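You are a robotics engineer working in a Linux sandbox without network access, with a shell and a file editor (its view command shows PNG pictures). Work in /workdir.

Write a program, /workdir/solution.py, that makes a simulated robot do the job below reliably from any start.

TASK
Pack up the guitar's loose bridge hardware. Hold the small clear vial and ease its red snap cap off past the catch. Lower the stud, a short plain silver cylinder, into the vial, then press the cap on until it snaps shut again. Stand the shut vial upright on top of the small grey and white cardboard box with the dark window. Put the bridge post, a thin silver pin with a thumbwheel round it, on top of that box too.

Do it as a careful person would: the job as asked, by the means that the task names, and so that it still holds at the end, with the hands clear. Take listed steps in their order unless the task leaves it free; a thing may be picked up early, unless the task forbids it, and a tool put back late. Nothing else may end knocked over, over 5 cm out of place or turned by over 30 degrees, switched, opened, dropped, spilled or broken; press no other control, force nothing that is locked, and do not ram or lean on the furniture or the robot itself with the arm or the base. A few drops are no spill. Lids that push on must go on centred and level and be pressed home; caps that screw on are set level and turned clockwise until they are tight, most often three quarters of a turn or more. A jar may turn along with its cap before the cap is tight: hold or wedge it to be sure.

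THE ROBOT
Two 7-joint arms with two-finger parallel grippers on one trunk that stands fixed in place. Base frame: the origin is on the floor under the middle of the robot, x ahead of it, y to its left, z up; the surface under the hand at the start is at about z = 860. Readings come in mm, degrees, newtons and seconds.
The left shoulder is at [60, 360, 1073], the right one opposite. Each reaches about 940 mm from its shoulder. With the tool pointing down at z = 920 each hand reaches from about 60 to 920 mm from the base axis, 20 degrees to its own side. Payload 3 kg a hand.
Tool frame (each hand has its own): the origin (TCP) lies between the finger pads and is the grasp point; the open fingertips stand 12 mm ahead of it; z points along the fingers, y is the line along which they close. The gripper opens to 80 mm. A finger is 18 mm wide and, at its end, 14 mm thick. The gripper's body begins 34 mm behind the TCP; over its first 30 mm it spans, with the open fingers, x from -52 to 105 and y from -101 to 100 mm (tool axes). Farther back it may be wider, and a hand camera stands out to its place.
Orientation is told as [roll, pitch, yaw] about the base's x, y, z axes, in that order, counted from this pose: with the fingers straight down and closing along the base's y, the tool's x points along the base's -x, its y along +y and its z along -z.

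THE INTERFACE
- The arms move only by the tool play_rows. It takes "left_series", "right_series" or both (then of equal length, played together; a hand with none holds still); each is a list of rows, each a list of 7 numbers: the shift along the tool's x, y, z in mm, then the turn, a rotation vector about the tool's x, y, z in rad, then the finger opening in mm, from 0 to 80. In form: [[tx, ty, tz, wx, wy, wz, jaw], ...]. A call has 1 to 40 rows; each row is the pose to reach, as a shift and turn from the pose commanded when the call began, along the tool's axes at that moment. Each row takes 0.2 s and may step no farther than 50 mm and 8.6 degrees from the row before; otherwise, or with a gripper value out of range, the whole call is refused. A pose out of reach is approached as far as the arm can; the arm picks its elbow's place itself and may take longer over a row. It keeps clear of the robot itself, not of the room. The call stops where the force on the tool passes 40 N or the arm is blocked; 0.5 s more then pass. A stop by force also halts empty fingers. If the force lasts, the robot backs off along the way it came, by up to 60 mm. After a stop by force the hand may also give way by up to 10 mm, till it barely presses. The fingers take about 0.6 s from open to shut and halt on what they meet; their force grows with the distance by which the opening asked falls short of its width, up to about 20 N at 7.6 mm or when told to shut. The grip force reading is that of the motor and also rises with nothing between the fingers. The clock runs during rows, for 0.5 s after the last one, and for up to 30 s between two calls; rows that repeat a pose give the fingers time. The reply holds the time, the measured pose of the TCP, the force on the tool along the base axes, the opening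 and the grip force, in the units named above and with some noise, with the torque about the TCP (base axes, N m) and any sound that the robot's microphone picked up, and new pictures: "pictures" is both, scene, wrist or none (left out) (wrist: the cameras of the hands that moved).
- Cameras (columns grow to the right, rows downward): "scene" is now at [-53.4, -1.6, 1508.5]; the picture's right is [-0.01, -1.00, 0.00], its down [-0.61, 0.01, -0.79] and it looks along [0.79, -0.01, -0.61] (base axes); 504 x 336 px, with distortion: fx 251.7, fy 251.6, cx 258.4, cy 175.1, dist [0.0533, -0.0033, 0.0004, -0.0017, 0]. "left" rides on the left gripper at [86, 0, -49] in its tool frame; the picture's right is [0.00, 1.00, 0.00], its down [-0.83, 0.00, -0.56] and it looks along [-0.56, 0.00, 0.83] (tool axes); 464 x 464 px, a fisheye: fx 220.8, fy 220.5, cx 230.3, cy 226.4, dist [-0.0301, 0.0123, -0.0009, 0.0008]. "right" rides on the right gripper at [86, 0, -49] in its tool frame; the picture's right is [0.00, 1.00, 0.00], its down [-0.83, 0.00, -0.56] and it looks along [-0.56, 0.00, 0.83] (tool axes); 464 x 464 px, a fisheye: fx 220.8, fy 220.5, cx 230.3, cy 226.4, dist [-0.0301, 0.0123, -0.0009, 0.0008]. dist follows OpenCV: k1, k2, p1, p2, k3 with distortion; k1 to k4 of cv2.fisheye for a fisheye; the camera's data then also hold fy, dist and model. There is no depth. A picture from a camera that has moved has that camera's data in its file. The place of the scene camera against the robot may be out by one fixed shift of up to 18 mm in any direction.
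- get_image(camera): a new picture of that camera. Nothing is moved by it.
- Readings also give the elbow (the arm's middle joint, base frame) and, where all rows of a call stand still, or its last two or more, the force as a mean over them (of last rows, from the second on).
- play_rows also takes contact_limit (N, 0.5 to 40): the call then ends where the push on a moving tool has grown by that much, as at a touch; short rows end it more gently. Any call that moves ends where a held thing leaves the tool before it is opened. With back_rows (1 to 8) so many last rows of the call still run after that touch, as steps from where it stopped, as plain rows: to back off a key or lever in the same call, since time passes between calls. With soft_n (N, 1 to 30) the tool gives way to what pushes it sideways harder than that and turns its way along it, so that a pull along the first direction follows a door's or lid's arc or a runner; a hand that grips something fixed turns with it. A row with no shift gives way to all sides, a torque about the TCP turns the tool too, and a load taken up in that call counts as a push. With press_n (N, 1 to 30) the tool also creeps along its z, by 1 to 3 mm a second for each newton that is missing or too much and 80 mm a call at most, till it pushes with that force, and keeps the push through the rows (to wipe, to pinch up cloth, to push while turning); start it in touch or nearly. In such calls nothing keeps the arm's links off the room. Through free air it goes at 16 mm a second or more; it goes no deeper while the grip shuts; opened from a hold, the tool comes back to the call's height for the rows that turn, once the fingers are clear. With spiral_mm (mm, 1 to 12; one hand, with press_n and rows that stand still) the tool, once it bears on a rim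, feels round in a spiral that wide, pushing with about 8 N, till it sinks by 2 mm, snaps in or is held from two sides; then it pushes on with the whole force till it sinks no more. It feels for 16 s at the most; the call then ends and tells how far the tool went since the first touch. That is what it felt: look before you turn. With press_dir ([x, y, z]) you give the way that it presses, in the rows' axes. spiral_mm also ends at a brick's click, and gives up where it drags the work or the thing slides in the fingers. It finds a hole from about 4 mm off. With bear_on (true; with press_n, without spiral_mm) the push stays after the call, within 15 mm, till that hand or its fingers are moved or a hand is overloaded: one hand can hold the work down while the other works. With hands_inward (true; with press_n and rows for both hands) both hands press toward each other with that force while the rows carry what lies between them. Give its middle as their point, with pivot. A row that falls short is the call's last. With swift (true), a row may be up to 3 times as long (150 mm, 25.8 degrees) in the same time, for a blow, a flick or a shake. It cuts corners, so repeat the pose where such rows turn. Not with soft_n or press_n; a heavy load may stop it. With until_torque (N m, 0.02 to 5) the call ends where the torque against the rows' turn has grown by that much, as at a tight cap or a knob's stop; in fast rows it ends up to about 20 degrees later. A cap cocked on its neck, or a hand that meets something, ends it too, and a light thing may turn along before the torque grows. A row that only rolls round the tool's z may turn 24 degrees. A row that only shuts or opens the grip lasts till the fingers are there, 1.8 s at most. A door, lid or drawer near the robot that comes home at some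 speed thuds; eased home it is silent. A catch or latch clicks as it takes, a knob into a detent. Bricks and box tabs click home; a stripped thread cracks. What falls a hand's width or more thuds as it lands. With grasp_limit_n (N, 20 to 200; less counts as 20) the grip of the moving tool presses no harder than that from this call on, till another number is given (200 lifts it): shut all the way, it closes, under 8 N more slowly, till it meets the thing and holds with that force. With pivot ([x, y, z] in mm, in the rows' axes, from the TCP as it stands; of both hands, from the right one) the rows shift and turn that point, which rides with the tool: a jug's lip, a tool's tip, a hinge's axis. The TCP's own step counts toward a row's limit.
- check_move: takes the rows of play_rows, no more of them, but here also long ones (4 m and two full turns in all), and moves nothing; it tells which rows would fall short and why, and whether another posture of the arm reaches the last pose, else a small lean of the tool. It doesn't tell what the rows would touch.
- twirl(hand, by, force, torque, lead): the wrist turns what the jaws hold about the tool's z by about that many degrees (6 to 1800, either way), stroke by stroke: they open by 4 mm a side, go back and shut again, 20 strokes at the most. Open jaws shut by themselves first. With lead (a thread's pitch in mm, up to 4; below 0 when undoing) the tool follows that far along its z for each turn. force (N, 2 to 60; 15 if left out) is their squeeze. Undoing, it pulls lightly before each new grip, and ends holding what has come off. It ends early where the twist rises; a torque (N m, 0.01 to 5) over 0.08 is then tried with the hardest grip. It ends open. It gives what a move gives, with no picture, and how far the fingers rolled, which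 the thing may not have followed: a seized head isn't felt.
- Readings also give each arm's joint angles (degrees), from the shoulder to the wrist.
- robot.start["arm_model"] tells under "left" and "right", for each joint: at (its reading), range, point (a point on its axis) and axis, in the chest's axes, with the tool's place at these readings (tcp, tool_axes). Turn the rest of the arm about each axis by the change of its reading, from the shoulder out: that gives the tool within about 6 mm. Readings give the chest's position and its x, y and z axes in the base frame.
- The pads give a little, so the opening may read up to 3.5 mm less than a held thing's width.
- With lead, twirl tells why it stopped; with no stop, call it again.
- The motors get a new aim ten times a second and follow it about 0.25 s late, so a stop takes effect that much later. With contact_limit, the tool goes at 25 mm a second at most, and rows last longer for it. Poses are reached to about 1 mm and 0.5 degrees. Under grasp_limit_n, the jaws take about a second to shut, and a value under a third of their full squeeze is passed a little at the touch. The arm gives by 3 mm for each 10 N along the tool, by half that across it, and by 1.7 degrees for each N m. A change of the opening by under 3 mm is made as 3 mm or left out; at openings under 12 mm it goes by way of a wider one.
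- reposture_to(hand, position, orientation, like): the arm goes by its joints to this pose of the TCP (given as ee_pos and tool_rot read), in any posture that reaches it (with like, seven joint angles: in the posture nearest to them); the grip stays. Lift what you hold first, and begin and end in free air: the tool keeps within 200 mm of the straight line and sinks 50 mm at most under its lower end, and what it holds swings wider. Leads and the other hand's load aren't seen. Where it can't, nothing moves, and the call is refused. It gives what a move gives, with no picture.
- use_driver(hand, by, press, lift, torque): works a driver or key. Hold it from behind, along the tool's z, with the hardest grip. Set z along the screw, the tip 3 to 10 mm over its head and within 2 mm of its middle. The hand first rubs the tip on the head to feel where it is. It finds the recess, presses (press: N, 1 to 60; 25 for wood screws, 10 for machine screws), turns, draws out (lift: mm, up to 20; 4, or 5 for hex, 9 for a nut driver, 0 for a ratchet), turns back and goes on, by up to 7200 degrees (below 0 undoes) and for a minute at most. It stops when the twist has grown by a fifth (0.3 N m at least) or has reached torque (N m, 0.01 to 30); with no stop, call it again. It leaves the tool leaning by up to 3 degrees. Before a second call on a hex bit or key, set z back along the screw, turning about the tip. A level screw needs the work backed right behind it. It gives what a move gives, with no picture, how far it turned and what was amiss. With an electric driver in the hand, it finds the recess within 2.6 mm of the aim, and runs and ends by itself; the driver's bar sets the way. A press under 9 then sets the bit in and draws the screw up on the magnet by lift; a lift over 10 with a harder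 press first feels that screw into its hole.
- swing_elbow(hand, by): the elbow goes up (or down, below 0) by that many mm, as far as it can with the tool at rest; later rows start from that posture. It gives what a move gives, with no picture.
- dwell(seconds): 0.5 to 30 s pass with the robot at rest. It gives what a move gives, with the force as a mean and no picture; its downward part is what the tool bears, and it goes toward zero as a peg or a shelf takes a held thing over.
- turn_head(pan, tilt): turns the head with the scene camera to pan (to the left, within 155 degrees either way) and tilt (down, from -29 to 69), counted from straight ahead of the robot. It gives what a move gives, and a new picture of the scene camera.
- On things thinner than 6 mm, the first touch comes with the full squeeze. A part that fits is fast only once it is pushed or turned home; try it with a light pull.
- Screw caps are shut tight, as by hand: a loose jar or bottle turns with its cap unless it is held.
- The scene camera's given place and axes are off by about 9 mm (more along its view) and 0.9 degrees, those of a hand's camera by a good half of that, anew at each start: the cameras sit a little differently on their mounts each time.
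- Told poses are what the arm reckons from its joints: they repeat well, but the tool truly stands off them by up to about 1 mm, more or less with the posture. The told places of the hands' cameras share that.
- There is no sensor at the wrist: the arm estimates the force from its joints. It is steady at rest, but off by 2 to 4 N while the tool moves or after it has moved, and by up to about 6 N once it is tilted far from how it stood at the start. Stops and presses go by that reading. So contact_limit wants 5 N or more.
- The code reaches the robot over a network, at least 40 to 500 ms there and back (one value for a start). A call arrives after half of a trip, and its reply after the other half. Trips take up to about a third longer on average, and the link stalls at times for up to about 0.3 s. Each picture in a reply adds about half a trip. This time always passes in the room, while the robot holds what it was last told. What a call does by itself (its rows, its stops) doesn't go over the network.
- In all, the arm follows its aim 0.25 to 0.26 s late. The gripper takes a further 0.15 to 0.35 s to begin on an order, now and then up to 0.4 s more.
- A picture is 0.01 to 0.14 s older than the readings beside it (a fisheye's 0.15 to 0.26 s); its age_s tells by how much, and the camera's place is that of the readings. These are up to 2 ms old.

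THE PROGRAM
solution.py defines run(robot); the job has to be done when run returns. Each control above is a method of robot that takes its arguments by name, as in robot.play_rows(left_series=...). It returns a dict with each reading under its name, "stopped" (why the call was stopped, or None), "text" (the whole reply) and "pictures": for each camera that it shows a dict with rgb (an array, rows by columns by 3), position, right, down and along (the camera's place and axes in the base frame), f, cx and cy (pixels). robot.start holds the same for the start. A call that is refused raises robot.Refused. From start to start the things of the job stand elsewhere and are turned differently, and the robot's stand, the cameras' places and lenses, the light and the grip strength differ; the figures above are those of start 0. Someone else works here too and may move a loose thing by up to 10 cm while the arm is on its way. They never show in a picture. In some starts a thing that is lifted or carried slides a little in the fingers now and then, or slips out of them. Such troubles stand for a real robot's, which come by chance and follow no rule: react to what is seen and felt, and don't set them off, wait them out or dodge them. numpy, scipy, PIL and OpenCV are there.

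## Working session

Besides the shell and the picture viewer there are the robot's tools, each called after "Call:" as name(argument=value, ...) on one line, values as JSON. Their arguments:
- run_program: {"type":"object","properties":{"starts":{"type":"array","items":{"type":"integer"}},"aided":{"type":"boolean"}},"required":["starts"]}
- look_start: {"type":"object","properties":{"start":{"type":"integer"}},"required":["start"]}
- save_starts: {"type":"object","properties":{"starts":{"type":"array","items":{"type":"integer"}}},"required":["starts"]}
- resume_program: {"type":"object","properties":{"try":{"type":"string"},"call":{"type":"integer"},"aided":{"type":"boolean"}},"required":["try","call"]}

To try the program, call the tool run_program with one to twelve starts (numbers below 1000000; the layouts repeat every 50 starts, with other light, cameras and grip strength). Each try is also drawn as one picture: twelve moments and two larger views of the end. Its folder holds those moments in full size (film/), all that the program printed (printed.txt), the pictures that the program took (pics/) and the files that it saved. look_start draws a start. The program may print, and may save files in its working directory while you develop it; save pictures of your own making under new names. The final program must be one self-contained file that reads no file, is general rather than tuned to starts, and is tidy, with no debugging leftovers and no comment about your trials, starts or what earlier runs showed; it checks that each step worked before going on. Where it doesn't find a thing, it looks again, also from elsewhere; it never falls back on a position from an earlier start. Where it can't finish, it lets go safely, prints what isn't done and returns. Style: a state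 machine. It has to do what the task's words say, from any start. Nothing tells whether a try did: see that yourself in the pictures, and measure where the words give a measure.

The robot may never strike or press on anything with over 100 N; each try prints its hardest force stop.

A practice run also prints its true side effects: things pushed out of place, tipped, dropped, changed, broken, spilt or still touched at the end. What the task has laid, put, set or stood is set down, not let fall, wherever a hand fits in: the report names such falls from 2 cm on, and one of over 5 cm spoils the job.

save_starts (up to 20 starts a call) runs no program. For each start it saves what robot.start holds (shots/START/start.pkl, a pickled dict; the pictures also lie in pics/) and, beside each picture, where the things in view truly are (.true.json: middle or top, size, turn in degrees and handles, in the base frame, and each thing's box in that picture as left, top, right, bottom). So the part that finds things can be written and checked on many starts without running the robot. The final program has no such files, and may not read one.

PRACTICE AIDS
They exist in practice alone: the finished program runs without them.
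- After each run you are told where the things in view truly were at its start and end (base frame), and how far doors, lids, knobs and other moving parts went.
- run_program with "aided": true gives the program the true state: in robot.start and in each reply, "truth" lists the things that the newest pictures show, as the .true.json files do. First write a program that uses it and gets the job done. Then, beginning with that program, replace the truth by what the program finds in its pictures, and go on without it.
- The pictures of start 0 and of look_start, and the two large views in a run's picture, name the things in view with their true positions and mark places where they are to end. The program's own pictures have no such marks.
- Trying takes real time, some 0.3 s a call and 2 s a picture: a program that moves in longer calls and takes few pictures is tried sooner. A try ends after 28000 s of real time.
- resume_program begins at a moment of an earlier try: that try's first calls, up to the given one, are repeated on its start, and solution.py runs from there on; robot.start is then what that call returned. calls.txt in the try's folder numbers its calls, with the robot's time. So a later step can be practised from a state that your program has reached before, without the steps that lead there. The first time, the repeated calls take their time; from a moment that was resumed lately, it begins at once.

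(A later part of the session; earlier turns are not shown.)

Call:
run_program(starts=[5019,5070,5121,5172,5223,5274,5325,5376,5427,5478,5529,5550])

```text
start 5019: the program ran to its end; ended at 381 s after 181 calls; force stops 0; side effects: none; picture: runs/036_start5019/film.png
truly, at the start (base frame, mm): fret wire vial middle [550.0, 150.0, 878.0], turned -90.0 degrees; tailpiece stud middle [847.0, -160.0, 868.0], turned -90.0 degrees; bridge box middle [798.0, -212.0, 876.0], turned -68.0 degrees; bridge post middle [672.0, 338.0, 867.0], turned -43.0 degrees; body routing template middle [520.0, -188.0, 868.0], turned -90.0 degrees; unfinished guitar body middle [598.0, -290.0, 899.0], turned -95.0 degrees; red vial cap middle [550.0, 150.0, 902.0], turned -90.0 degrees; box flap middle [773.0, -153.0, 877.0], turned to -0.0 degrees (shut 0.0, open 150.0); green pencil middle [659.0, -417.0, 925.0], turned 121.0 degrees; cavity cover template middle [695.0, 0.0, 862.0], turned -90.0 degrees; drill chuck key middle [782.0, -301.0, 869.0], turned -180.0 degrees; pickup test box middle [789.0, -53.0, 880.0], turned -122.0 degrees; test box level knob middle [802.0, -28.0, 903.0], turned to 0.0 degrees (shut 0.0, open 270.0); vernier caliper middle [712.0, 7.0, 866.0], turned -106.0 degrees; small yellow screwdriver middle [793.0, -317.0, 866.0], turned 43.0 degrees; amber screwdriver middle [814.0, -321.0, 868.0], turned 53.0 degrees
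truly, at the end (base frame, mm): fret wire vial middle [813.0, -249.0, 911.0], turned 89.0 degrees; tailpiece stud middle [811.0, -249.0, 904.0], turned 86.0 degrees; bridge box middle [798.0, -212.0, 876.0], turned -68.0 degrees; bridge post middle [781.0, -173.0, 900.0], turned 115.0 degrees; red vial cap middle [813.0, -249.0, 935.0], turned 89.0 degrees; box flap middle [773.0, -153.0, 877.0], turned to 0.0 degrees (shut 0.0, open 150.0); test box toggle switch middle [753.0, -80.0, 908.0], turned to 32.0 degrees (shut 32.0, open -32.0); pickup test box middle [789.0, -53.0, 880.0], turned -122.0 degrees; test box level knob middle [802.0, -28.0, 903.0], turned to 0.0 degrees (shut 0.0, open 270.0); drill chuck key middle [782.0, -301.0, 869.0], turned -180.0 degrees; small yellow screwdriver middle [793.0, -317.0, 866.0], turned 43.0 degrees; amber screwdriver middle [814.0, -321.0, 868.0], turned 53.0 degrees; long steel ruler middle [972.0, -264.0, 886.0], turned -107.0 degrees; vernier caliper middle [712.0, 7.0, 866.0], turned -106.0 degrees; cavity cover template middle [695.0, 0.0, 862.0], turned -90.0 degrees; black centre punch middle [806.0, -374.0, 865.0], turned -123.0 degrees
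truly, parts that move: box flap turns from 0 (shut) to 150 (open) degrees: -0 at the start, -0 to -0 on the way, 0 at the end; test box level knob turns from 0 (shut) to 270 (open) degrees: 0 at the start, 0 to 0 on the way, 0 at the end; caliper slider slides from 0 (shut) to 110 (open) mm: -0 at the start, -0 to -0 on the way, -0 at the end; test box toggle switch turns from 32 (shut) to -32 (open) degrees: 32 at the start, 32 to 32 on the way, 32 at the end; middle bench drawer slides from 0 (shut) to 340 (open) mm: 0 at the start, 0 to 0 on the way, 0 at the end; right bench drawer slides from 0 (shut) to 340 (open) mm: 62 at the start, 62 to 62 on the way, 62 at the end; notebook cover turns from 0 (shut) to 175 (open) degrees: -0 at the start, -0 to -0 on the way, -0 at the end; polarity switch turns from -28 (shut) to 28 (open) degrees: -28 at the start, -28 to -28 on the way, -28 at the end
The job is done.

start 5070: the program ran to its end; ended at 387 s after 214 calls; force stops 0; side effects: none; picture: runs/036_start5070/film.png
truly, at the start (base frame, mm): fret wire vial middle [500.0, 150.0, 878.0], turned -90.0 degrees; tailpiece stud middle [797.0, -160.0, 868.0], turned -90.0 degrees; bridge box middle [748.0, -212.0, 876.0], turned -68.0 degrees; bridge post middle [528.0, 465.0, 867.0], turned -131.0 degrees; box flap middle [723.0, -153.0, 877.0], turned to -0.0 degrees (shut 0.0, open 150.0); unfinished guitar body middle [548.0, -290.0, 899.0], turned -95.0 degrees; test box level knob middle [752.0, -28.0, 903.0], turned to 0.0 degrees (shut 0.0, open 270.0); pickup test box middle [739.0, -53.0, 880.0], turned -122.0 degrees; cavity cover template middle [645.0, 0.0, 862.0], turned -90.0 degrees; body routing template middle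 [471.0, -188.0, 868.0], turned -90.0 degrees; vernier caliper middle [662.0, 8.0, 866.0], turned -106.0 degrees; drill chuck key middle [732.0, -300.0, 869.0], turned -180.0 degrees; small yellow screwdriver middle [743.0, -316.0, 866.0], turned 43.0 degrees; green pencil middle [609.0, -417.0, 925.0], turned 121.0 degrees; caliper slider middle [684.0, 61.0, 867.0], slid to -0.0 (shut 0.0, open 110.0); red vial cap middle [500.0, 150.0, 902.0], turned -90.0 degrees
truly, at the end (base frame, mm): fret wire vial middle [763.0, -249.0, 911.0], turned 90.0 degrees; tailpiece stud middle [762.0, -249.0, 904.0], turned 88.0 degrees; bridge box middle [748.0, -212.0, 876.0], turned -68.0 degrees; bridge post middle [731.0, -174.0, 900.0], turned 112.0 degrees; red vial cap middle [763.0, -249.0, 935.0], turned 94.0 degrees; box flap middle [723.0, -153.0, 877.0], turned to 0.0 degrees (shut 0.0, open 150.0); test box toggle switch middle [703.0, -80.0, 908.0], turned to 32.0 degrees (shut 32.0, open -32.0); pickup test box middle [739.0, -53.0, 880.0], turned -122.0 degrees; test box level knob middle [752.0, -28.0, 903.0], turned to 0.0 degrees (shut 0.0, open 270.0); drill chuck key middle [732.0, -300.0, 869.0], turned -180.0 degrees; small yellow screwdriver middle [743.0, -316.0, 866.0], turned 43.0 degrees; amber screwdriver middle [764.0, -320.0, 868.0], turned 53.0 degrees; long steel ruler middle [922.0, -264.0, 886.0], turned -107.0 degrees; vernier caliper middle [662.0, 8.0, 866.0], turned -106.0 degrees; cavity cover template middle [645.0, 0.0, 862.0], turned -90.0 degrees; black centre punch middle [757.0, -373.0, 865.0], turned -123.0 degrees
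truly, parts that move: box flap turns from 0 (shut) to 150 (open) degrees: -0 at the start, -0 to -0 on the way, 0 at the end; test box level knob turns from 0 (shut) to 270 (open) degrees: 0 at the start, 0 to 0 on the way, 0 at the end; caliper slider slides from 0 (shut) to 110 (open) mm: -0 at the start, -0 to -0 on the way, -0 at the end; test box toggle switch turns from 32 (shut) to -32 (open) degrees: 32 at the start, 32 to 32 on the way, 32 at the end; middle bench drawer slides from 0 (shut) to 340 (open) mm: 0 at the start, 0 to 0 on the way, 0 at the end; bench lamp switch turns from -28 (shut) to 28 (open) degrees: 28 at the start, 28 to 28 on the way, 28 at the end; ceiling spotlight switch turns from -28 (shut) to 28 (open) degrees: 28 at the start, 28 to 28 on the way, 28 at the end; right bench drawer slides from 0 (shut) to 340 (open) mm: 62 at the start, 62 to 62 on the way, 62 at the end
put_post: the post slipped out of the right hand
The job is done.

start 5121: the program ran to its end; ended at 280 s after 178 calls; force stops 0; side effects: none; picture: runs/036_start5121/film.png
truly, at the start (base frame, mm): fret wire vial middle [550.0, 100.0, 878.0], turned -90.0 degrees; tailpiece stud middle [847.0, -210.0, 868.0], turned -90.0 degrees; bridge box middle [798.0, -262.0, 876.0], turned -68.0 degrees; bridge post middle [559.0, 302.0, 867.0], turned -155.0 degrees; red vial cap middle [550.0, 100.0, 902.0], turned -90.0 degrees; unfinished guitar body middle [598.0, -340.0, 899.0], turned -95.0 degrees; green pencil middle [659.0, -467.0, 925.0], turned 121.0 degrees; body routing template middle [521.0, -238.0, 868.0], turned -90.0 degrees; maple headstock veneer middle [745.0, 380.0, 861.0], turned -93.0 degrees; box flap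 middle [773.0, -203.0, 877.0], turned to -0.0 degrees (shut 0.0, open 150.0); drill chuck key middle [782.0, -350.0, 869.0], turned -180.0 degrees; caliper slider middle [734.0, 11.0, 867.0], slid to -0.0 (shut 0.0, open 110.0); small yellow screwdriver middle [793.0, -366.0, 866.0], turned 43.0 degrees; amber screwdriver middle [814.0, -370.0, 868.0], turned 53.0 degrees; cavity cover template middle [695.0, -50.0, 862.0], turned -90.0 degrees; vernier caliper middle [712.0, -42.0, 866.0], turned -106.0 degrees
truly, at the end (base frame, mm): fret wire vial middle [812.0, -298.0, 911.0], turned 89.0 degrees; tailpiece stud middle [811.0, -299.0, 904.0], turned 93.0 degrees; bridge box middle [798.0, -262.0, 876.0], turned -68.0 degrees; bridge post middle [782.0, -222.0, 900.0], turned 116.0 degrees; red vial cap middle [812.0, -298.0, 935.0], turned 89.0 degrees; box flap middle [773.0, -203.0, 877.0], turned to -0.0 degrees (shut 0.0, open 150.0); test box toggle switch middle [753.0, -130.0, 908.0], turned to 32.0 degrees (shut 32.0, open -32.0); pickup test box middle [789.0, -103.0, 880.0], turned -122.0 degrees; test box level knob middle [802.0, -78.0, 903.0], turned to 0.0 degrees (shut 0.0, open 270.0); drill chuck key middle [782.0, -350.0, 869.0], turned -180.0 degrees; small yellow screwdriver middle [793.0, -366.0, 866.0], turned 43.0 degrees; amber screwdriver middle [814.0, -370.0, 868.0], turned 53.0 degrees; long steel ruler middle [972.0, -314.0, 886.0], turned -107.0 degrees; vernier caliper middle [712.0, -42.0, 866.0], turned -106.0 degrees; cavity cover template middle [695.0, -50.0, 862.0], turned -90.0 degrees; black centre punch middle [807.0, -423.0, 865.0], turned -123.0 degrees
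truly, parts that move: box flap turns from 0 (shut) to 150 (open) degrees: -0 at the start, -0 to -0 on the way, -0 at the end; caliper slider slides from 0 (shut) to 110 (open) mm: -0 at the start, -0 to -0 on the way, -0 at the end; middle bench drawer slides from 0 (shut) to 340 (open) mm: 0 at the start, 0 to 0 on the way, 0 at the end; test box level knob turns from 0 (shut) to 270 (open) degrees: 0 at the start, 0 to 0 on the way, 0 at the end; test box toggle switch turns from 32 (shut) to -32 (open) degrees: 32 at the start, 32 to 32 on the way, 32 at the end; notebook cover turns from 0 (shut) to 175 (open) degrees: -0 at the start, -0 to -0 on the way, -0 at the end; right bench drawer slides from 0 (shut) to 340 (open) mm: 62 at the start, 62 to 62 on the way, 62 at the end
The job is done.

start 5172: the program ran to its end; ended at 264 s after 166 calls; force stops 0; side effects: none; picture: runs/036_start5172/film.png
truly, at the start (base frame, mm): fret wire vial middle [400.0, 100.0, 878.0], turned -90.0 degrees; tailpiece stud middle [697.0, -210.0, 868.0], turned -90.0 degrees; bridge box middle [648.0, -262.0, 876.0], turned -68.0 degrees; bridge post middle [396.0, 228.0, 867.0], turned 121.0 degrees; unfinished guitar body middle [448.0, -340.0, 899.0], turned -95.0 degrees; green pencil middle [509.0, -467.0, 925.0], turned 121.0 degrees; box flap middle [623.0, -203.0, 877.0], turned to -0.0 degrees (shut 0.0, open 150.0); drill chuck key middle [632.0, -350.0, 869.0], turned -180.0 degrees; small yellow screwdriver middle [643.0, -366.0, 866.0], turned 43.0 degrees; black humbucker pickup middle [720.0, 220.0, 869.0], turned -69.0 degrees; red vial cap middle [400.0, 100.0, 902.0], turned -90.0 degrees; amber screwdriver middle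 [664.0, -370.0, 868.0], turned 53.0 degrees; maple headstock veneer middle [595.0, 380.0, 861.0], turned -93.0 degrees; body routing template middle [371.0, -238.0, 868.0], turned -90.0 degrees; black centre punch middle [657.0, -423.0, 865.0], turned -123.0 degrees; caliper slider middle [584.0, 11.0, 867.0], slid to -0.0 (shut 0.0, open 110.0)
truly, at the end (base frame, mm): fret wire vial middle [661.0, -298.0, 911.0], turned 89.0 degrees; tailpiece stud middle [660.0, -298.0, 904.0], turned 91.0 degrees; bridge box middle [648.0, -262.0, 876.0], turned -68.0 degrees; bridge post middle [639.0, -236.0, 900.0], turned -67.0 degrees; red vial cap middle [661.0, -298.0, 935.0], turned 89.0 degrees; box flap middle [623.0, -203.0, 877.0], turned to -0.0 degrees (shut 0.0, open 150.0); test box toggle switch middle [603.0, -130.0, 908.0], turned to 32.0 degrees (shut 32.0, open -32.0); pickup test box middle [639.0, -103.0, 880.0], turned -122.0 degrees; test box level knob middle [652.0, -78.0, 903.0], turned to 0.0 degrees (shut 0.0, open 270.0); drill chuck key middle [632.0, -350.0, 869.0], turned -180.0 degrees; small yellow screwdriver middle [643.0, -366.0, 866.0], turned 43.0 degrees; amber screwdriver middle [664.0, -370.0, 868.0], turned 53.0 degrees; long steel ruler middle [822.0, -314.0, 886.0], turned -107.0 degrees; vernier caliper middle [562.0, -42.0, 866.0], turned -106.0 degrees; cavity cover template middle [545.0, -50.0, 862.0], turned -90.0 degrees; black centre punch middle [657.0, -423.0, 865.0], turned -123.0 degrees
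truly, parts that move: box flap turns from 0 (shut) to 150 (open) degrees: -0 at the start, -0 to -0 on the way, -0 at the end; caliper slider slides from 0 (shut) to 110 (open) mm: -0 at the start, -0 to -0 on the way, -0 at the end; test box toggle switch turns from 32 (shut) to -32 (open) degrees: 32 at the start, 32 to 32 on the way, 32 at the end; test box level knob turns from 0 (shut) to 270 (open) degrees: 0 at the start, 0 to 0 on the way, 0 at the end; middle bench drawer slides from 0 (shut) to 340 (open) mm: 0 at the start, 0 to 0 on the way, 0 at the end; notebook cover turns from 0 (shut) to 175 (open) degrees: -0 at the start, -0 to -0 on the way, -0 at the end
The job is done.

start 5223: the program ran to its end; ended at 311 s after 197 calls; force stops 0; side effects: none; picture: runs/036_start5223/film.png
truly, at the start (base frame, mm): fret wire vial middle [500.0, 150.0, 878.0], turned -90.0 degrees; tailpiece stud middle [797.0, -160.0, 868.0], turned -90.0 degrees; bridge box middle [748.0, -212.0, 876.0], turned -68.0 degrees; bridge post middle [483.0, 433.0, 867.0], turned -69.0 degrees; unfinished guitar body middle [548.0, -290.0, 899.0], turned -95.0 degrees; green pencil middle [609.0, -417.0, 925.0], turned 121.0 degrees; body routing template middle [471.0, -188.0, 868.0], turned -90.0 degrees; red vial cap middle [500.0, 150.0, 902.0], turned -90.0 degrees; drill chuck key middle [732.0, -300.0, 869.0], turned -180.0 degrees; box flap middle [723.0, -153.0, 877.0], turned to -0.0 degrees (shut 0.0, open 150.0); small yellow screwdriver middle [743.0, -316.0, 866.0], turned 43.0 degrees; amber screwdriver middle [764.0, -320.0, 868.0], turned 53.0 degrees; maple headstock veneer middle [695.0, 430.0, 861.0], turned -93.0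 degrees; black centre punch middle [757.0, -373.0, 865.0], turned -123.0 degrees; black humbucker pickup middle [820.0, 270.0, 869.0], turned -69.0 degrees; pickup test box middle [739.0, -53.0, 880.0], turned -122.0 degrees
truly, at the end (base frame, mm): fret wire vial middle [762.0, -248.0, 911.0], turned 90.0 degrees; tailpiece stud middle [761.0, -248.0, 904.0], turned 88.0 degrees; bridge box middle [748.0, -212.0, 876.0], turned -68.0 degrees; bridge post middle [737.0, -180.0, 900.0], turned 23.0 degrees; red vial cap middle [762.0, -248.0, 935.0], turned 90.0 degrees; box flap middle [723.0, -153.0, 877.0], turned to -0.0 degrees (shut 0.0, open 150.0); test box toggle switch middle [703.0, -80.0, 908.0], turned to 32.0 degrees (shut 32.0, open -32.0); pickup test box middle [739.0, -53.0, 880.0], turned -122.0 degrees; test box level knob middle [752.0, -28.0, 903.0], turned to 0.0 degrees (shut 0.0, open 270.0); drill chuck key middle [732.0, -300.0, 869.0], turned -180.0 degrees; small yellow screwdriver middle [743.0, -316.0, 866.0], turned 43.0 degrees; amber screwdriver middle [764.0, -320.0, 868.0], turned 53.0 degrees; long steel ruler middle [922.0, -264.0, 886.0], turned -107.0 degrees; vernier caliper middle [662.0, 8.0, 866.0], turned -106.0 degrees; cavity cover template middle [645.0, 0.0, 862.0], turned -90.0 degrees; black centre punch middle [757.0, -373.0, 865.0], turned -123.0 degrees
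truly, parts that move: box flap turns from 0 (shut) to 150 (open) degrees: -0 at the start, -0 to -0 on the way, -0 at the end; caliper slider slides from 0 (shut) to 110 (open) mm: -0 at the start, -0 to -0 on the way, -0 at the end; test box level knob turns from 0 (shut) to 270 (open) degrees: 0 at the start, 0 to 0 on the way, 0 at the end; test box toggle switch turns from 32 (shut) to -32 (open) degrees: 32 at the start, 32 to 32 on the way, 32 at the end; middle bench drawer slides from 0 (shut) to 340 (open) mm: 0 at the start, 0 to 0 on the way, 0 at the end; bench lamp switch turns from -28 (shut) to 28 (open) degrees: 28 at the start, 28 to 28 on the way, 28 at the end; ceiling spotlight switch turns from -28 (shut) to 28 (open) degrees: 28 at the start, 28 to 28 on the way, 28 at the end; notebook cover turns from 0 (shut) to 175 (open) degrees: -0 at the start, -0 to -0 on the way, -0 at the end
take_post: the fingers didn't get round the post
The job is done.

start 5274: the program ran to its end; ended at 311 s after 186 calls; force stops 0; side effects: none; picture: runs/036_start5274/film.png
truly, at the start (base frame, mm): fret wire vial middle [500.0, 150.0, 878.0], turned -90.0 degrees; tailpiece stud middle [797.0, -160.0, 868.0], turned -90.0 degrees; bridge box middle [748.0, -212.0, 876.0], turned -68.0 degrees; bridge post middle [537.0, 233.0, 867.0], turned -75.0 degrees; unfinished guitar body middle [548.0, -290.0, 899.0], turned -95.0 degrees; green pencil middle [609.0, -417.0, 925.0], turned 121.0 degrees; body routing template middle [471.0, -188.0, 868.0], turned -90.0 degrees; drill chuck key middle [732.0, -300.0, 869.0], turned -180.0 degrees; box flap middle [723.0, -153.0, 877.0], turned to -0.0 degrees (shut 0.0, open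 150.0); small yellow screwdriver middle [743.0, -316.0, 866.0], turned 43.0 degrees; amber screwdriver middle [764.0, -320.0, 868.0], turned 53.0 degrees; red vial cap middle [500.0, 150.0, 902.0], turned -90.0 degrees; black centre punch middle [757.0, -373.0, 865.0], turned -123.0 degrees; pickup test box middle [739.0, -53.0, 880.0], turned -122.0 degrees; test box level knob middle [752.0, -28.0, 903.0], turned to 0.0 degrees (shut 0.0, open 270.0); green set square middle [776.0, -511.0, 908.0], turned -134.0 degrees
truly, at the end (base frame, mm): fret wire vial middle [762.0, -249.0, 911.0], turned 72.0 degrees; tailpiece stud middle [762.0, -249.0, 904.0], turned 84.0 degrees; bridge box middle [748.0, -212.0, 876.0], turned -68.0 degrees; bridge post middle [731.0, -173.0, 900.0], turned 112.0 degrees; red vial cap middle [762.0, -249.0, 935.0], turned 71.0 degrees; box flap middle [723.0, -153.0, 877.0], turned to -0.0 degrees (shut 0.0, open 150.0); test box toggle switch middle [703.0, -80.0, 908.0], turned to 32.0 degrees (shut 32.0, open -32.0); pickup test box middle [739.0, -53.0, 880.0], turned -122.0 degrees; test box level knob middle [752.0, -28.0, 903.0], turned to 0.0 degrees (shut 0.0, open 270.0); drill chuck key middle [732.0, -300.0, 869.0], turned -180.0 degrees; small yellow screwdriver middle [743.0, -316.0, 866.0], turned 43.0 degrees; amber screwdriver middle [764.0, -320.0, 868.0], turned 53.0 degrees; long steel ruler middle [922.0, -264.0, 886.0], turned -107.0 degrees; vernier caliper middle [662.0, 8.0, 866.0], turned -106.0 degrees; cavity cover template middle [645.0, 0.0, 862.0], turned -90.0 degrees; black centre punch middle [757.0, -373.0, 865.0], turned -123.0 degrees
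truly, parts that move: box flap turns from 0 (shut) to 150 (open) degrees: -0 at the start, -0 to -0 on the way, -0 at the end; test box level knob turns from 0 (shut) to 270 (open) degrees: 0 at the start, 0 to 0 on the way, 0 at the end; caliper slider slides from 0 (shut) to 110 (open) mm: -0 at the start, -0 to -0 on the way, -0 at the end; test box toggle switch turns from 32 (shut) to -32 (open) degrees: 32 at the start, 32 to 32 on the way, 32 at the end; middle bench drawer slides from 0 (shut) to 340 (open) mm: 0 at the start, 0 to 0 on the way, 0 at the end; notebook cover turns from 0 (shut) to 175 (open) degrees: -0 at the start, -0 to -0 on the way, -0 at the end
The job is done.

start 5325: the program ran to its end; ended at 487 s after 279 calls; force stops 0; side effects: none; picture: runs/036_start5325/film.png
truly, at the start (base frame, mm): fret wire vial middle [500.0, 100.0, 878.0], turned -90.0 degrees; tailpiece stud middle [797.0, -210.0, 868.0], turned -90.0 degrees; bridge box middle [748.0, -262.0, 876.0], turned -68.0 degrees; bridge post middle [450.0, 387.0, 867.0], turned -156.0 degrees; unfinished guitar body middle [548.0, -340.0, 899.0], turned -95.0 degrees; green pencil middle [609.0, -467.0, 925.0], turned 121.0 degrees; body routing template middle [471.0, -238.0, 868.0], turned -90.0 degrees; drill chuck key middle [732.0, -350.0, 869.0], turned -180.0 degrees; box flap middle [723.0, -203.0, 877.0], turned to -0.0 degrees (shut 0.0, open 150.0); small yellow screwdriver middle [743.0, -366.0, 866.0], turned 43.0 degrees; red vial cap middle [500.0, 100.0, 902.0], turned -90.0 degrees; amber screwdriver middle [764.0, -370.0, 868.0], turned 53.0 degrees; black centre punch middle [757.0, -423.0, 865.0], turned -123.0 degrees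; pickup test box middle [739.0, -103.0, 880.0], turned -122.0 degrees; maple headstock veneer middle [695.0, 380.0, 861.0], turned -93.0 degrees; test box level knob middle [752.0, -78.0, 903.0], turned to 0.0 degrees (shut 0.0, open 270.0)
truly, at the end (base frame, mm): fret wire vial middle [764.0, -298.0, 911.0], turned 91.0 degrees; tailpiece stud middle [763.0, -299.0, 904.0], turned -82.0 degrees; bridge box middle [748.0, -262.0, 876.0], turned -68.0 degrees; bridge post middle [732.0, -225.0, 900.0], turned 115.0 degrees; red vial cap middle [764.0, -298.0, 935.0], turned 90.0 degrees; box flap middle [723.0, -203.0, 877.0], turned to -0.0 degrees (shut 0.0, open 150.0); test box toggle switch middle [703.0, -130.0, 908.0], turned to 32.0 degrees (shut 32.0, open -32.0); pickup test box middle [739.0, -103.0, 880.0], turned -122.0 degrees; test box level knob middle [752.0, -78.0, 903.0], turned to 0.0 degrees (shut 0.0, open 270.0); drill chuck key middle [732.0, -350.0, 869.0], turned -180.0 degrees; small yellow screwdriver middle [743.0, -366.0, 866.0], turned 43.0 degrees; amber screwdriver middle [764.0, -370.0, 868.0], turned 53.0 degrees; long steel ruler middle [922.0, -314.0, 886.0], turned -107.0 degrees; vernier caliper middle [662.0, -42.0, 866.0], turned -106.0 degrees; cavity cover template middle [645.0, -50.0, 862.0], turned -90.0 degrees; black centre punch middle [757.0, -423.0, 865.0], turned -123.0 degrees
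truly, parts that move: box flap turns from 0 (shut) to 150 (open) degrees: -0 at the start, -0 to -0 on the way, -0 at the end; test box level knob turns from 0 (shut) to 270 (open) degrees: 0 at the start, 0 to 0 on the way, 0 at the end; middle bench drawer slides from 0 (shut) to 340 (open) mm: 0 at the start, 0 to 0 on the way, 0 at the end; caliper slider slides from 0 (shut) to 110 (open) mm: -0 at the start, -0 to -0 on the way, -0 at the end; test box toggle switch turns from 32 (shut) to -32 (open) degrees: 32 at the start, 32 to 32 on the way, 32 at the end; bench lamp switch turns from -28 (shut) to 28 (open) degrees: 28 at the start, 28 to 28 on the way, 28 at the end; ceiling spotlight switch turns from -28 (shut) to 28 (open) degrees: 28 at the start, 28 to 28 on the way, 28 at the end; notebook cover turns from 0 (shut) to 175 (open) degrees: -0 at the start, -0 to -0 on the way, -0 at the end
insert_stud: the stud slipped out of the right hand
take_post: the fingers didn't get round the post
The job is done.

start 5376: the program ran to its end; ended at 304 s after 197 calls; force stops 0; side effects: none; picture: runs/036_start5376/film.png
truly, at the start (base frame, mm): fret wire vial middle [500.0, 50.0, 878.0], turned -90.0 degrees; tailpiece stud middle [797.0, -260.0, 868.0], turned -90.0 degrees; bridge box middle [748.0, -312.0, 876.0], turned -68.0 degrees; bridge post middle [516.0, 177.0, 867.0], turned 114.0 degrees; unfinished guitar body middle [548.0, -390.0, 899.0], turned -95.0 degrees; green pencil middle [609.0, -517.0, 925.0], turned 121.0 degrees; body routing template middle [471.0, -288.0, 868.0], turned -90.0 degrees; red vial cap middle [500.0, 50.0, 902.0], turned -90.0 degrees; drill chuck key middle [732.0, -400.0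, 869.0], turned -180.0 degrees; box flap middle [723.0, -253.0, 877.0], turned to -0.0 degrees (shut 0.0, open 150.0); small yellow screwdriver middle [743.0, -416.0, 866.0], turned 43.0 degrees; amber screwdriver middle [764.0, -420.0, 868.0], turned 53.0 degrees; black centre punch middle [757.0, -473.0, 865.0], turned -123.0 degrees; caliper slider middle [684.0, -39.0, 867.0], slid to -0.0 (shut 0.0, open 110.0); pickup test box middle [739.0, -153.0, 880.0], turned -122.0 degrees; test box level knob middle [752.0, -128.0, 903.0], turned to 0.0 degrees (shut 0.0, open 270.0)
truly, at the end (base frame, mm): fret wire vial middle [761.0, -348.0, 911.0], turned 90.0 degrees; tailpiece stud middle [761.0, -348.0, 904.0], turned 98.0 degrees; bridge box middle [748.0, -312.0, 876.0], turned -68.0 degrees; bridge post middle [735.0, -279.0, 901.0], turned -45.0 degrees; red vial cap middle [761.0, -348.0, 935.0], turned 91.0 degrees; box flap middle [723.0, -253.0, 877.0], turned to -0.0 degrees (shut 0.0, open 150.0); test box toggle switch middle [703.0, -180.0, 908.0], turned to 32.0 degrees (shut 32.0, open -32.0); pickup test box middle [739.0, -153.0, 880.0], turned -122.0 degrees; test box level knob middle [752.0, -128.0, 903.0], turned to 0.0 degrees (shut 0.0, open 270.0); drill chuck key middle [732.0, -400.0, 869.0], turned -180.0 degrees; small yellow screwdriver middle [743.0, -416.0, 866.0], turned 43.0 degrees; amber screwdriver middle [764.0, -420.0, 868.0], turned 53.0 degrees; long steel ruler middle [922.0, -364.0, 886.0], turned -107.0 degrees; cavity cover template middle [645.0, -100.0, 862.0], turned -90.0 degrees; vernier caliper middle [662.0, -92.0, 866.0], turned -106.0 degrees; black centre punch middle [757.0, -473.0, 865.0], turned -123.0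 degrees
truly, parts that move: box flap turns from 0 (shut) to 150 (open) degrees: -0 at the start, -0 to -0 on the way, -0 at the end; caliper slider slides from 0 (shut) to 110 (open) mm: -0 at the start, -0 to -0 on the way, -0 at the end; test box level knob turns from 0 (shut) to 270 (open) degrees: 0 at the start, 0 to 0 on the way, 0 at the end; middle bench drawer slides from 0 (shut) to 340 (open) mm: 0 at the start, 0 to 0 on the way, 0 at the end; test box toggle switch turns from 32 (shut) to -32 (open) degrees: 32 at the start, 32 to 32 on the way, 32 at the end; ceiling spotlight switch turns from -28 (shut) to 28 (open) degrees: 28 at the start, 28 to 28 on the way, 28 at the end; bench lamp switch turns from -28 (shut) to 28 (open) degrees: 28 at the start, 28 to 28 on the way, 28 at the end; right bench drawer slides from 0 (shut) to 340 (open) mm: 62 at the start, 62 to 62 on the way, 62 at the end
put_post: the post slipped out of the right hand
The job is done.

start 5427: the program ran to its end; ended at 412 s after 230 calls; force stops 0; side effects: none; picture: runs/036_start5427/film.png
truly, at the start (base frame, mm): fret wire vial middle [500.0, 50.0, 878.0], turned -90.0 degrees; tailpiece stud middle [797.0, -260.0, 868.0], turned -90.0 degrees; bridge box middle [748.0, -312.0, 876.0], turned -68.0 degrees; bridge post middle [561.0, 307.0, 867.0], turned 126.0 degrees; unfinished guitar body middle [548.0, -390.0, 899.0], turned -95.0 degrees; box flap middle [723.0, -253.0, 877.0], turned to -0.0 degrees (shut 0.0, open 150.0); body routing template middle [470.0, -288.0, 868.0], turned -90.0 degrees; test box level knob middle [752.0, -128.0, 903.0], turned to 0.0 degrees (shut 0.0, open 270.0); pickup test box middle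 [739.0, -153.0, 880.0], turned -122.0 degrees; cavity cover template middle [645.0, -100.0, 862.0], turned -90.0 degrees; vernier caliper middle [662.0, -92.0, 866.0], turned -106.0 degrees; drill chuck key middle [732.0, -401.0, 869.0], turned -180.0 degrees; green pencil middle [609.0, -517.0, 925.0], turned 121.0 degrees; small yellow screwdriver middle [743.0, -417.0, 866.0], turned 43.0 degrees; caliper slider middle [684.0, -39.0, 867.0], slid to -0.0 (shut 0.0, open 110.0); amber screwdriver middle [764.0, -421.0, 868.0], turned 53.0 degrees
truly, at the end (base frame, mm): fret wire vial middle [761.0, -349.0, 911.0], turned 90.0 degrees; tailpiece stud middle [760.0, -349.0, 904.0], turned 98.0 degrees; bridge box middle [748.0, -312.0, 876.0], turned -68.0 degrees; bridge post middle [731.0, -274.0, 900.0], turned 109.0 degrees; red vial cap middle [761.0, -349.0, 935.0], turned -21.0 degrees; box flap middle [723.0, -253.0, 877.0], turned to 0.0 degrees (shut 0.0, open 150.0); test box toggle switch middle [703.0, -180.0, 908.0], turned to 32.0 degrees (shut 32.0, open -32.0); pickup test box middle [739.0, -153.0, 880.0], turned -122.0 degrees; test box level knob middle [752.0, -128.0, 903.0], turned to 0.0 degrees (shut 0.0, open 270.0); drill chuck key middle [732.0, -401.0, 869.0], turned -180.0 degrees; small yellow screwdriver middle [743.0, -417.0, 866.0], turned 43.0 degrees; amber screwdriver middle [764.0, -421.0, 868.0], turned 53.0 degrees; long steel ruler middle [922.0, -364.0, 886.0], turned -107.0 degrees; vernier caliper middle [662.0, -92.0, 866.0], turned -106.0 degrees; cavity cover template middle [645.0, -100.0, 862.0], turned -90.0 degrees; black centre punch middle [756.0, -474.0, 865.0], turned -123.0 degrees
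truly, parts that move: box flap turns from 0 (shut) to 150 (open) degrees: -0 at the start, -0 to -0 on the way, 0 at the end; test box level knob turns from 0 (shut) to 270 (open) degrees: 0 at the start, 0 to 0 on the way, 0 at the end; caliper slider slides from 0 (shut) to 110 (open) mm: -0 at the start, -0 to -0 on the way, -0 at the end; test box toggle switch turns from 32 (shut) to -32 (open) degrees: 32 at the start, 32 to 32 on the way, 32 at the end; middle bench drawer slides from 0 (shut) to 340 (open) mm: 0 at the start, 0 to 0 on the way, 0 at the end; bench lamp switch turns from -28 (shut) to 28 (open) degrees: 28 at the start, 28 to 28 on the way, 28 at the end; right bench drawer slides from 0 (shut) to 340 (open) mm: 62 at the start, 62 to 62 on the way, 62 at the end; notebook cover turns from 0 (shut) to 175 (open) degrees: -0 at the start, -0 to -0 on the way, -0 at the end
park: the cap slipped out of the right hand
set_aside: the post slipped out of the left hand
The job is done.

start 5478: the program ran to its end; ended at 831 s after 486 calls; force stops 0; side effects: none; picture: runs/036_start5478/film.png
truly, at the start (base frame, mm): fret wire vial middle [550.0, 100.0, 878.0], turned -90.0 degrees; tailpiece stud middle [847.0, -210.0, 868.0], turned -90.0 degrees; bridge box middle [798.0, -262.0, 876.0], turned -68.0 degrees; bridge post middle [588.0, 205.0, 867.0], turned 59.0 degrees; unfinished guitar body middle [598.0, -340.0, 899.0], turned -95.0 degrees; body routing template middle [520.0, -238.0, 868.0], turned -90.0 degrees; red vial cap middle [550.0, 100.0, 902.0], turned -90.0 degrees; green pencil middle [659.0, -467.0, 925.0], turned 121.0 degrees; box flap middle [773.0, -203.0, 877.0], turned to -0.0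 degrees (shut 0.0, open 150.0); maple headstock veneer middle [745.0, 380.0, 861.0], turned -93.0 degrees; cavity cover template middle [695.0, -50.0, 862.0], turned -90.0 degrees; drill chuck key middle [782.0, -351.0, 869.0], turned -180.0 degrees; test box level knob middle [802.0, -78.0, 903.0], turned to 0.0 degrees (shut 0.0, open 270.0); pickup test box middle [789.0, -103.0, 880.0], turned -122.0 degrees; small yellow screwdriver middle [793.0, -367.0, 866.0], turned 43.0 degrees; vernier caliper middle [712.0, -43.0, 866.0], turned -106.0 degrees
truly, at the end (base frame, mm): fret wire vial middle [812.0, -299.0, 911.0], turned 90.0 degrees; tailpiece stud middle [811.0, -299.0, 904.0], turned 93.0 degrees; bridge box middle [798.0, -262.0, 876.0], turned -68.0 degrees; bridge post middle [613.0, 282.0, 867.0], turned 47.0 degrees; ceiling spotlight switch middle [398.0, 93.0, 610.0], turned to 28.0 degrees (shut -28.0, open 28.0); bench lamp switch middle [398.0, 57.0, 610.0], turned to 28.0 degrees (shut -28.0, open 28.0); cavity cover template middle [695.0, -50.0, 862.0], turned -90.0 degrees; slotted rosewood fingerboard middle [725.0, 750.0, 863.0], turned -89.0 degrees; body routing template middle [520.0, -238.0, 868.0], turned -90.0 degrees; caliper slider middle [734.0, 11.0, 867.0], slid to -0.0 (shut 0.0, open 110.0); vernier caliper middle [712.0, -43.0, 866.0], turned -106.0 degrees; middle bench drawer middle [603.0, 400.0, 731.0], slid to 0.0 (shut 0.0, open 340.0); maple headstock veneer middle [745.0, 380.0, 861.0], turned -93.0 degrees; sponge middle [840.0, 610.0, 876.0]
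truly, parts that move: box flap turns from 0 (shut) to 150 (open) degrees: -0 at the start, -0 to -0 on the way, -0 at the end; test box level knob turns from 0 (shut) to 270 (open) degrees: 0 at the start, 0 to 0 on the way, 0 at the end; middle bench drawer slides from 0 (shut) to 340 (open) mm: 0 at the start, 0 to 0 on the way, 0 at the end; caliper slider slides from 0 (shut) to 110 (open) mm: -0 at the start, -0 to -0 on the way, -0 at the end; test box toggle switch turns from 32 (shut) to -32 (open) degrees: 32 at the start, 32 to 32 on the way, 32 at the end; right bench drawer slides from 0 (shut) to 340 (open) mm: 62 at the start, 62 to 62 on the way, 62 at the end; notebook cover turns from 0 (shut) to 175 (open) degrees: -0 at the start, -0 to -0 on the way, -0 at the end; bench lamp switch turns from -28 (shut) to 28 (open) degrees: 28 at the start, 28 to 28 on the way, 28 at the end
insert_stud: the stud missed the vial
bring_round: the fingers didn't get round the post
bring_round: the fingers didn't get round the post
bring_round: the fingers didn't get round the post
bring_round: the fingers didn't get round the post
bring_round: the fingers didn't get round the post
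bring_round: the fingers didn't get round the post
bring_round: the fingers didn't get round the post
bring_round: the fingers didn't get round the post
bring_round: the fingers didn't get round the post
bring_round: the fingers didn't get round the post
bring_round: the fingers didn't get round the post
Not done: put the post on the box

start 5529: the program ran to its end; ended at 448 s after 255 calls; force stops 0; side effects: none; picture: runs/036_start5529/film.png
truly, at the start (base frame, mm): fret wire vial middle [450.0, 150.0, 878.0], turned -90.0 degrees; tailpiece stud middle [747.0, -160.0, 868.0], turned -90.0 degrees; bridge box middle [698.0, -212.0, 876.0], turned -68.0 degrees; bridge post middle [535.0, 372.0, 867.0], turned 42.0 degrees; green pencil middle [559.0, -417.0, 925.0], turned 121.0 degrees; unfinished guitar body middle [498.0, -290.0, 899.0], turned -95.0 degrees; drill chuck key middle [682.0, -300.0, 869.0], turned -180.0 degrees; small yellow screwdriver middle [693.0, -316.0, 866.0], turned 43.0 degrees; amber screwdriver middle [714.0, -320.0, 868.0], turned 53.0 degrees; box flap middle [673.0, -153.0, 877.0], turned to -0.0 degrees (shut 0.0, open 150.0); black centre punch middle [707.0, -373.0, 865.0], turned -123.0 degrees; red vial cap middle [450.0, 150.0, 902.0], turned -90.0 degrees; green set square middle [726.0, -511.0, 908.0], turned -134.0 degrees; body routing template middle [421.0, -188.0, 868.0], turned -90.0 degrees; pickup test box middle [689.0, -53.0, 880.0], turned -122.0 degrees; test box level knob middle [702.0, -28.0, 903.0], turned to 0.0 degrees (shut 0.0, open 270.0)
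truly, at the end (base frame, mm): fret wire vial middle [711.0, -249.0, 911.0], turned 91.0 degrees; tailpiece stud middle [711.0, -250.0, 904.0], turned 88.0 degrees; bridge box middle [698.0, -212.0, 876.0], turned -68.0 degrees; bridge post middle [680.0, -173.0, 900.0], turned 114.0 degrees; red vial cap middle [711.0, -249.0, 935.0], turned 92.0 degrees; box flap middle [673.0, -153.0, 877.0], turned to -0.0 degrees (shut 0.0, open 150.0); test box toggle switch middle [653.0, -80.0, 908.0], turned to 32.0 degrees (shut 32.0, open -32.0); pickup test box middle [689.0, -53.0, 880.0], turned -122.0 degrees; test box level knob middle [702.0, -28.0, 903.0], turned to 0.0 degrees (shut 0.0, open 270.0); drill chuck key middle [682.0, -300.0, 869.0], turned -180.0 degrees; small yellow screwdriver middle [693.0, -316.0, 866.0], turned 43.0 degrees; amber screwdriver middle [714.0, -320.0, 868.0], turned 53.0 degrees; long steel ruler middle [872.0, -264.0, 886.0], turned -107.0 degrees; cavity cover template middle [599.0, 1.0, 862.0], turned -90.0 degrees; vernier caliper middle [615.0, 8.0, 866.0], turned -106.0 degrees; black centre punch middle [707.0, -373.0, 865.0], turned -123.0 degrees
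truly, parts that move: box flap turns from 0 (shut) to 150 (open) degrees: -0 at the start, -0 to -0 on the way, -0 at the end; test box level knob turns from 0 (shut) to 270 (open) degrees: 0 at the start, 0 to 0 on the way, 0 at the end; caliper slider slides from 0 (shut) to 110 (open) mm: -0 at the start, -0 to -0 on the way, 0 at the end; test box toggle switch turns from 32 (shut) to -32 (open) degrees: 32 at the start, 32 to 32 on the way, 32 at the end; middle bench drawer slides from 0 (shut) to 340 (open) mm: 0 at the start, 0 to 0 on the way, 0 at the end; ceiling spotlight switch turns from -28 (shut) to 28 (open) degrees: 28 at the start, 28 to 28 on the way, 28 at the end; notebook cover turns from 0 (shut) to 175 (open) degrees: -0 at the start, -0 to -0 on the way, -0 at the end
shut_vial: the cap missed the vial
shut_vial: the cap missed the vial
shut_vial: the cap missed the vial
The job is done.

start 5550: the program ran to its end; ended at 365 s after 208 calls; force stops 0; side effects: none; picture: runs/036_start5550/film.png
truly, at the start (base frame, mm): fret wire vial middle [500.0, 100.0, 878.0], turned -90.0 degrees; tailpiece stud middle [797.0, -210.0, 868.0], turned -90.0 degrees; bridge box middle [748.0, -262.0, 876.0], turned -68.0 degrees; bridge post middle [601.0, 375.0, 867.0], turned 117.0 degrees; red vial cap middle [500.0, 100.0, 902.0], turned -90.0 degrees; unfinished guitar body middle [548.0, -340.0, 899.0], turned -95.0 degrees; body routing template middle [470.0, -238.0, 868.0], turned -90.0 degrees; green pencil middle [609.0, -467.0, 925.0], turned 121.0 degrees; box flap middle [723.0, -203.0, 877.0], turned to -0.0 degrees (shut 0.0, open 150.0); drill chuck key middle [732.0, -351.0, 869.0], turned -180.0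 degrees; small yellow screwdriver middle [743.0, -367.0, 866.0], turned 43.0 degrees; cavity cover template middle [645.0, -50.0, 862.0], turned -90.0 degrees; test box level knob middle [752.0, -78.0, 903.0], turned to 0.0 degrees (shut 0.0, open 270.0); pickup test box middle [739.0, -103.0, 880.0], turned -122.0 degrees; maple headstock veneer middle [695.0, 380.0, 861.0], turned -93.0 degrees; amber screwdriver middle [764.0, -371.0, 868.0], turned 53.0 degrees
truly, at the end (base frame, mm): fret wire vial middle [762.0, -299.0, 911.0], turned 88.0 degrees; tailpiece stud middle [762.0, -299.0, 904.0], turned 84.0 degrees; bridge box middle [748.0, -262.0, 876.0], turned -68.0 degrees; bridge post middle [731.0, -224.0, 900.0], turned 111.0 degrees; red vial cap middle [762.0, -299.0, 935.0], turned 102.0 degrees; box flap middle [723.0, -203.0, 877.0], turned to -0.0 degrees (shut 0.0, open 150.0); test box toggle switch middle [703.0, -130.0, 908.0], turned to 32.0 degrees (shut 32.0, open -32.0); pickup test box middle [739.0, -103.0, 880.0], turned -122.0 degrees; test box level knob middle [752.0, -78.0, 903.0], turned to 0.0 degrees (shut 0.0, open 270.0); drill chuck key middle [732.0, -351.0, 869.0], turned -180.0 degrees; small yellow screwdriver middle [743.0, -367.0, 866.0], turned 43.0 degrees; amber screwdriver middle [764.0, -371.0, 868.0], turned 53.0 degrees; long steel ruler middle [922.0, -314.0, 886.0], turned -107.0 degrees; vernier caliper middle [662.0, -42.0, 866.0], turned -106.0 degrees; cavity cover template middle [645.0, -50.0, 862.0], turned -90.0 degrees; black centre punch middle [756.0, -424.0, 865.0], turned -123.0 degrees
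truly, parts that move: box flap turns from 0 (shut) to 150 (open) degrees: -0 at the start, -0 to -0 on the way, -0 at the end; test box level knob turns from 0 (shut) to 270 (open) degrees: 0 at the start, 0 to 0 on the way, 0 at the end; middle bench drawer slides from 0 (shut) to 340 (open) mm: 0 at the start, 0 to 0 on the way, 0 at the end; caliper slider slides from 0 (shut) to 110 (open) mm: -0 at the start, -0 to -0 on the way, -0 at the end; test box toggle switch turns from 32 (shut) to -32 (open) degrees: 32 at the start, 32 to 32 on the way, 32 at the end; notebook cover turns from 0 (shut) to 175 (open) degrees: -0 at the start, -0 to -0 on the way, -0 at the end; right bench drawer slides from 0 (shut) to 340 (open) mm: 62 at the start, 62 to 62 on the way, 62 at the end
set_aside: the post slipped out of the left hand
The job is done.
```

```bash
cd /workdir/runs/036_start5478; ls; ls pics | head -100; cat printed.txt; wc -l calls.txt
```

```text
calls.txt
film
film.png
pics
printed.txt
solution.py
000_left.json
000_left.png
000_right.json
000_right.png
000_scene.json
000_scene.png
002_left.json
002_left.png
004_left.json
004_left.png
007_left.json
007_left.png
010_right.json
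010_right.png
013_right.json
013_right.png
015_right.json
015_right.png
018_right.json
018_right.png
020_right.json
020_right.png
022_right.json
022_right.png
025_right.json
025_right.png
027_right.json
027_right.png
029_right.json
029_right.png
032_right.json
032_right.png
034_right.json
034_right.png
036_right.json
036_right.png
039_right.json
039_right.png
041_right.json
041_right.png
043_right.json
043_right.png
047_right.json
047_right.png
073_right.json
073_right.png
081_right.json
081_right.png
093_right.json
093_right.png
095_right.json
095_right.png
099_right.json
099_right.png
114_left.json
114_left.png
130_left.json
130_left.png
134_right.json
134_right.png
138_right.json
138_right.png
172_right.json
172_right.png
182_right.json
182_right.png
185_left.json
185_left.png
188_left.json
188_left.png
190_left.json
190_left.png
200_left.json
200_left.png
204_right.json
204_right.png
206_right.json
206_right.png
208_right.json
208_right.png
210_right.json
210_right.png
212_right.json
212_right.png
214_right.json
214_right.png
216_right.json
216_right.png
218_right.json
218_right.png
221_right.json
221_right.png
223_right.json
223_right.png
239_right.json
239_right.png
241_right.json
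241_right.png
243_right.json
243_right.png
insert_stud: the stud missed the vial
bring_round: the fingers didn't get round the post
bring_round: the fingers didn't get round the post
bring_round: the fingers didn't get round the post
bring_round: the fingers didn't get round the post
bring_round: the fingers didn't get round the post
bring_round: the fingers didn't get round the post
bring_round: the fingers didn't get round the post
bring_round: the fingers didn't get round the post
bring_round: the fingers didn't get round the post
bring_round: the fingers didn't get round the post
bring_round: the fingers didn't get round the post
Not done: put the post on the box
486 calls.txt
```

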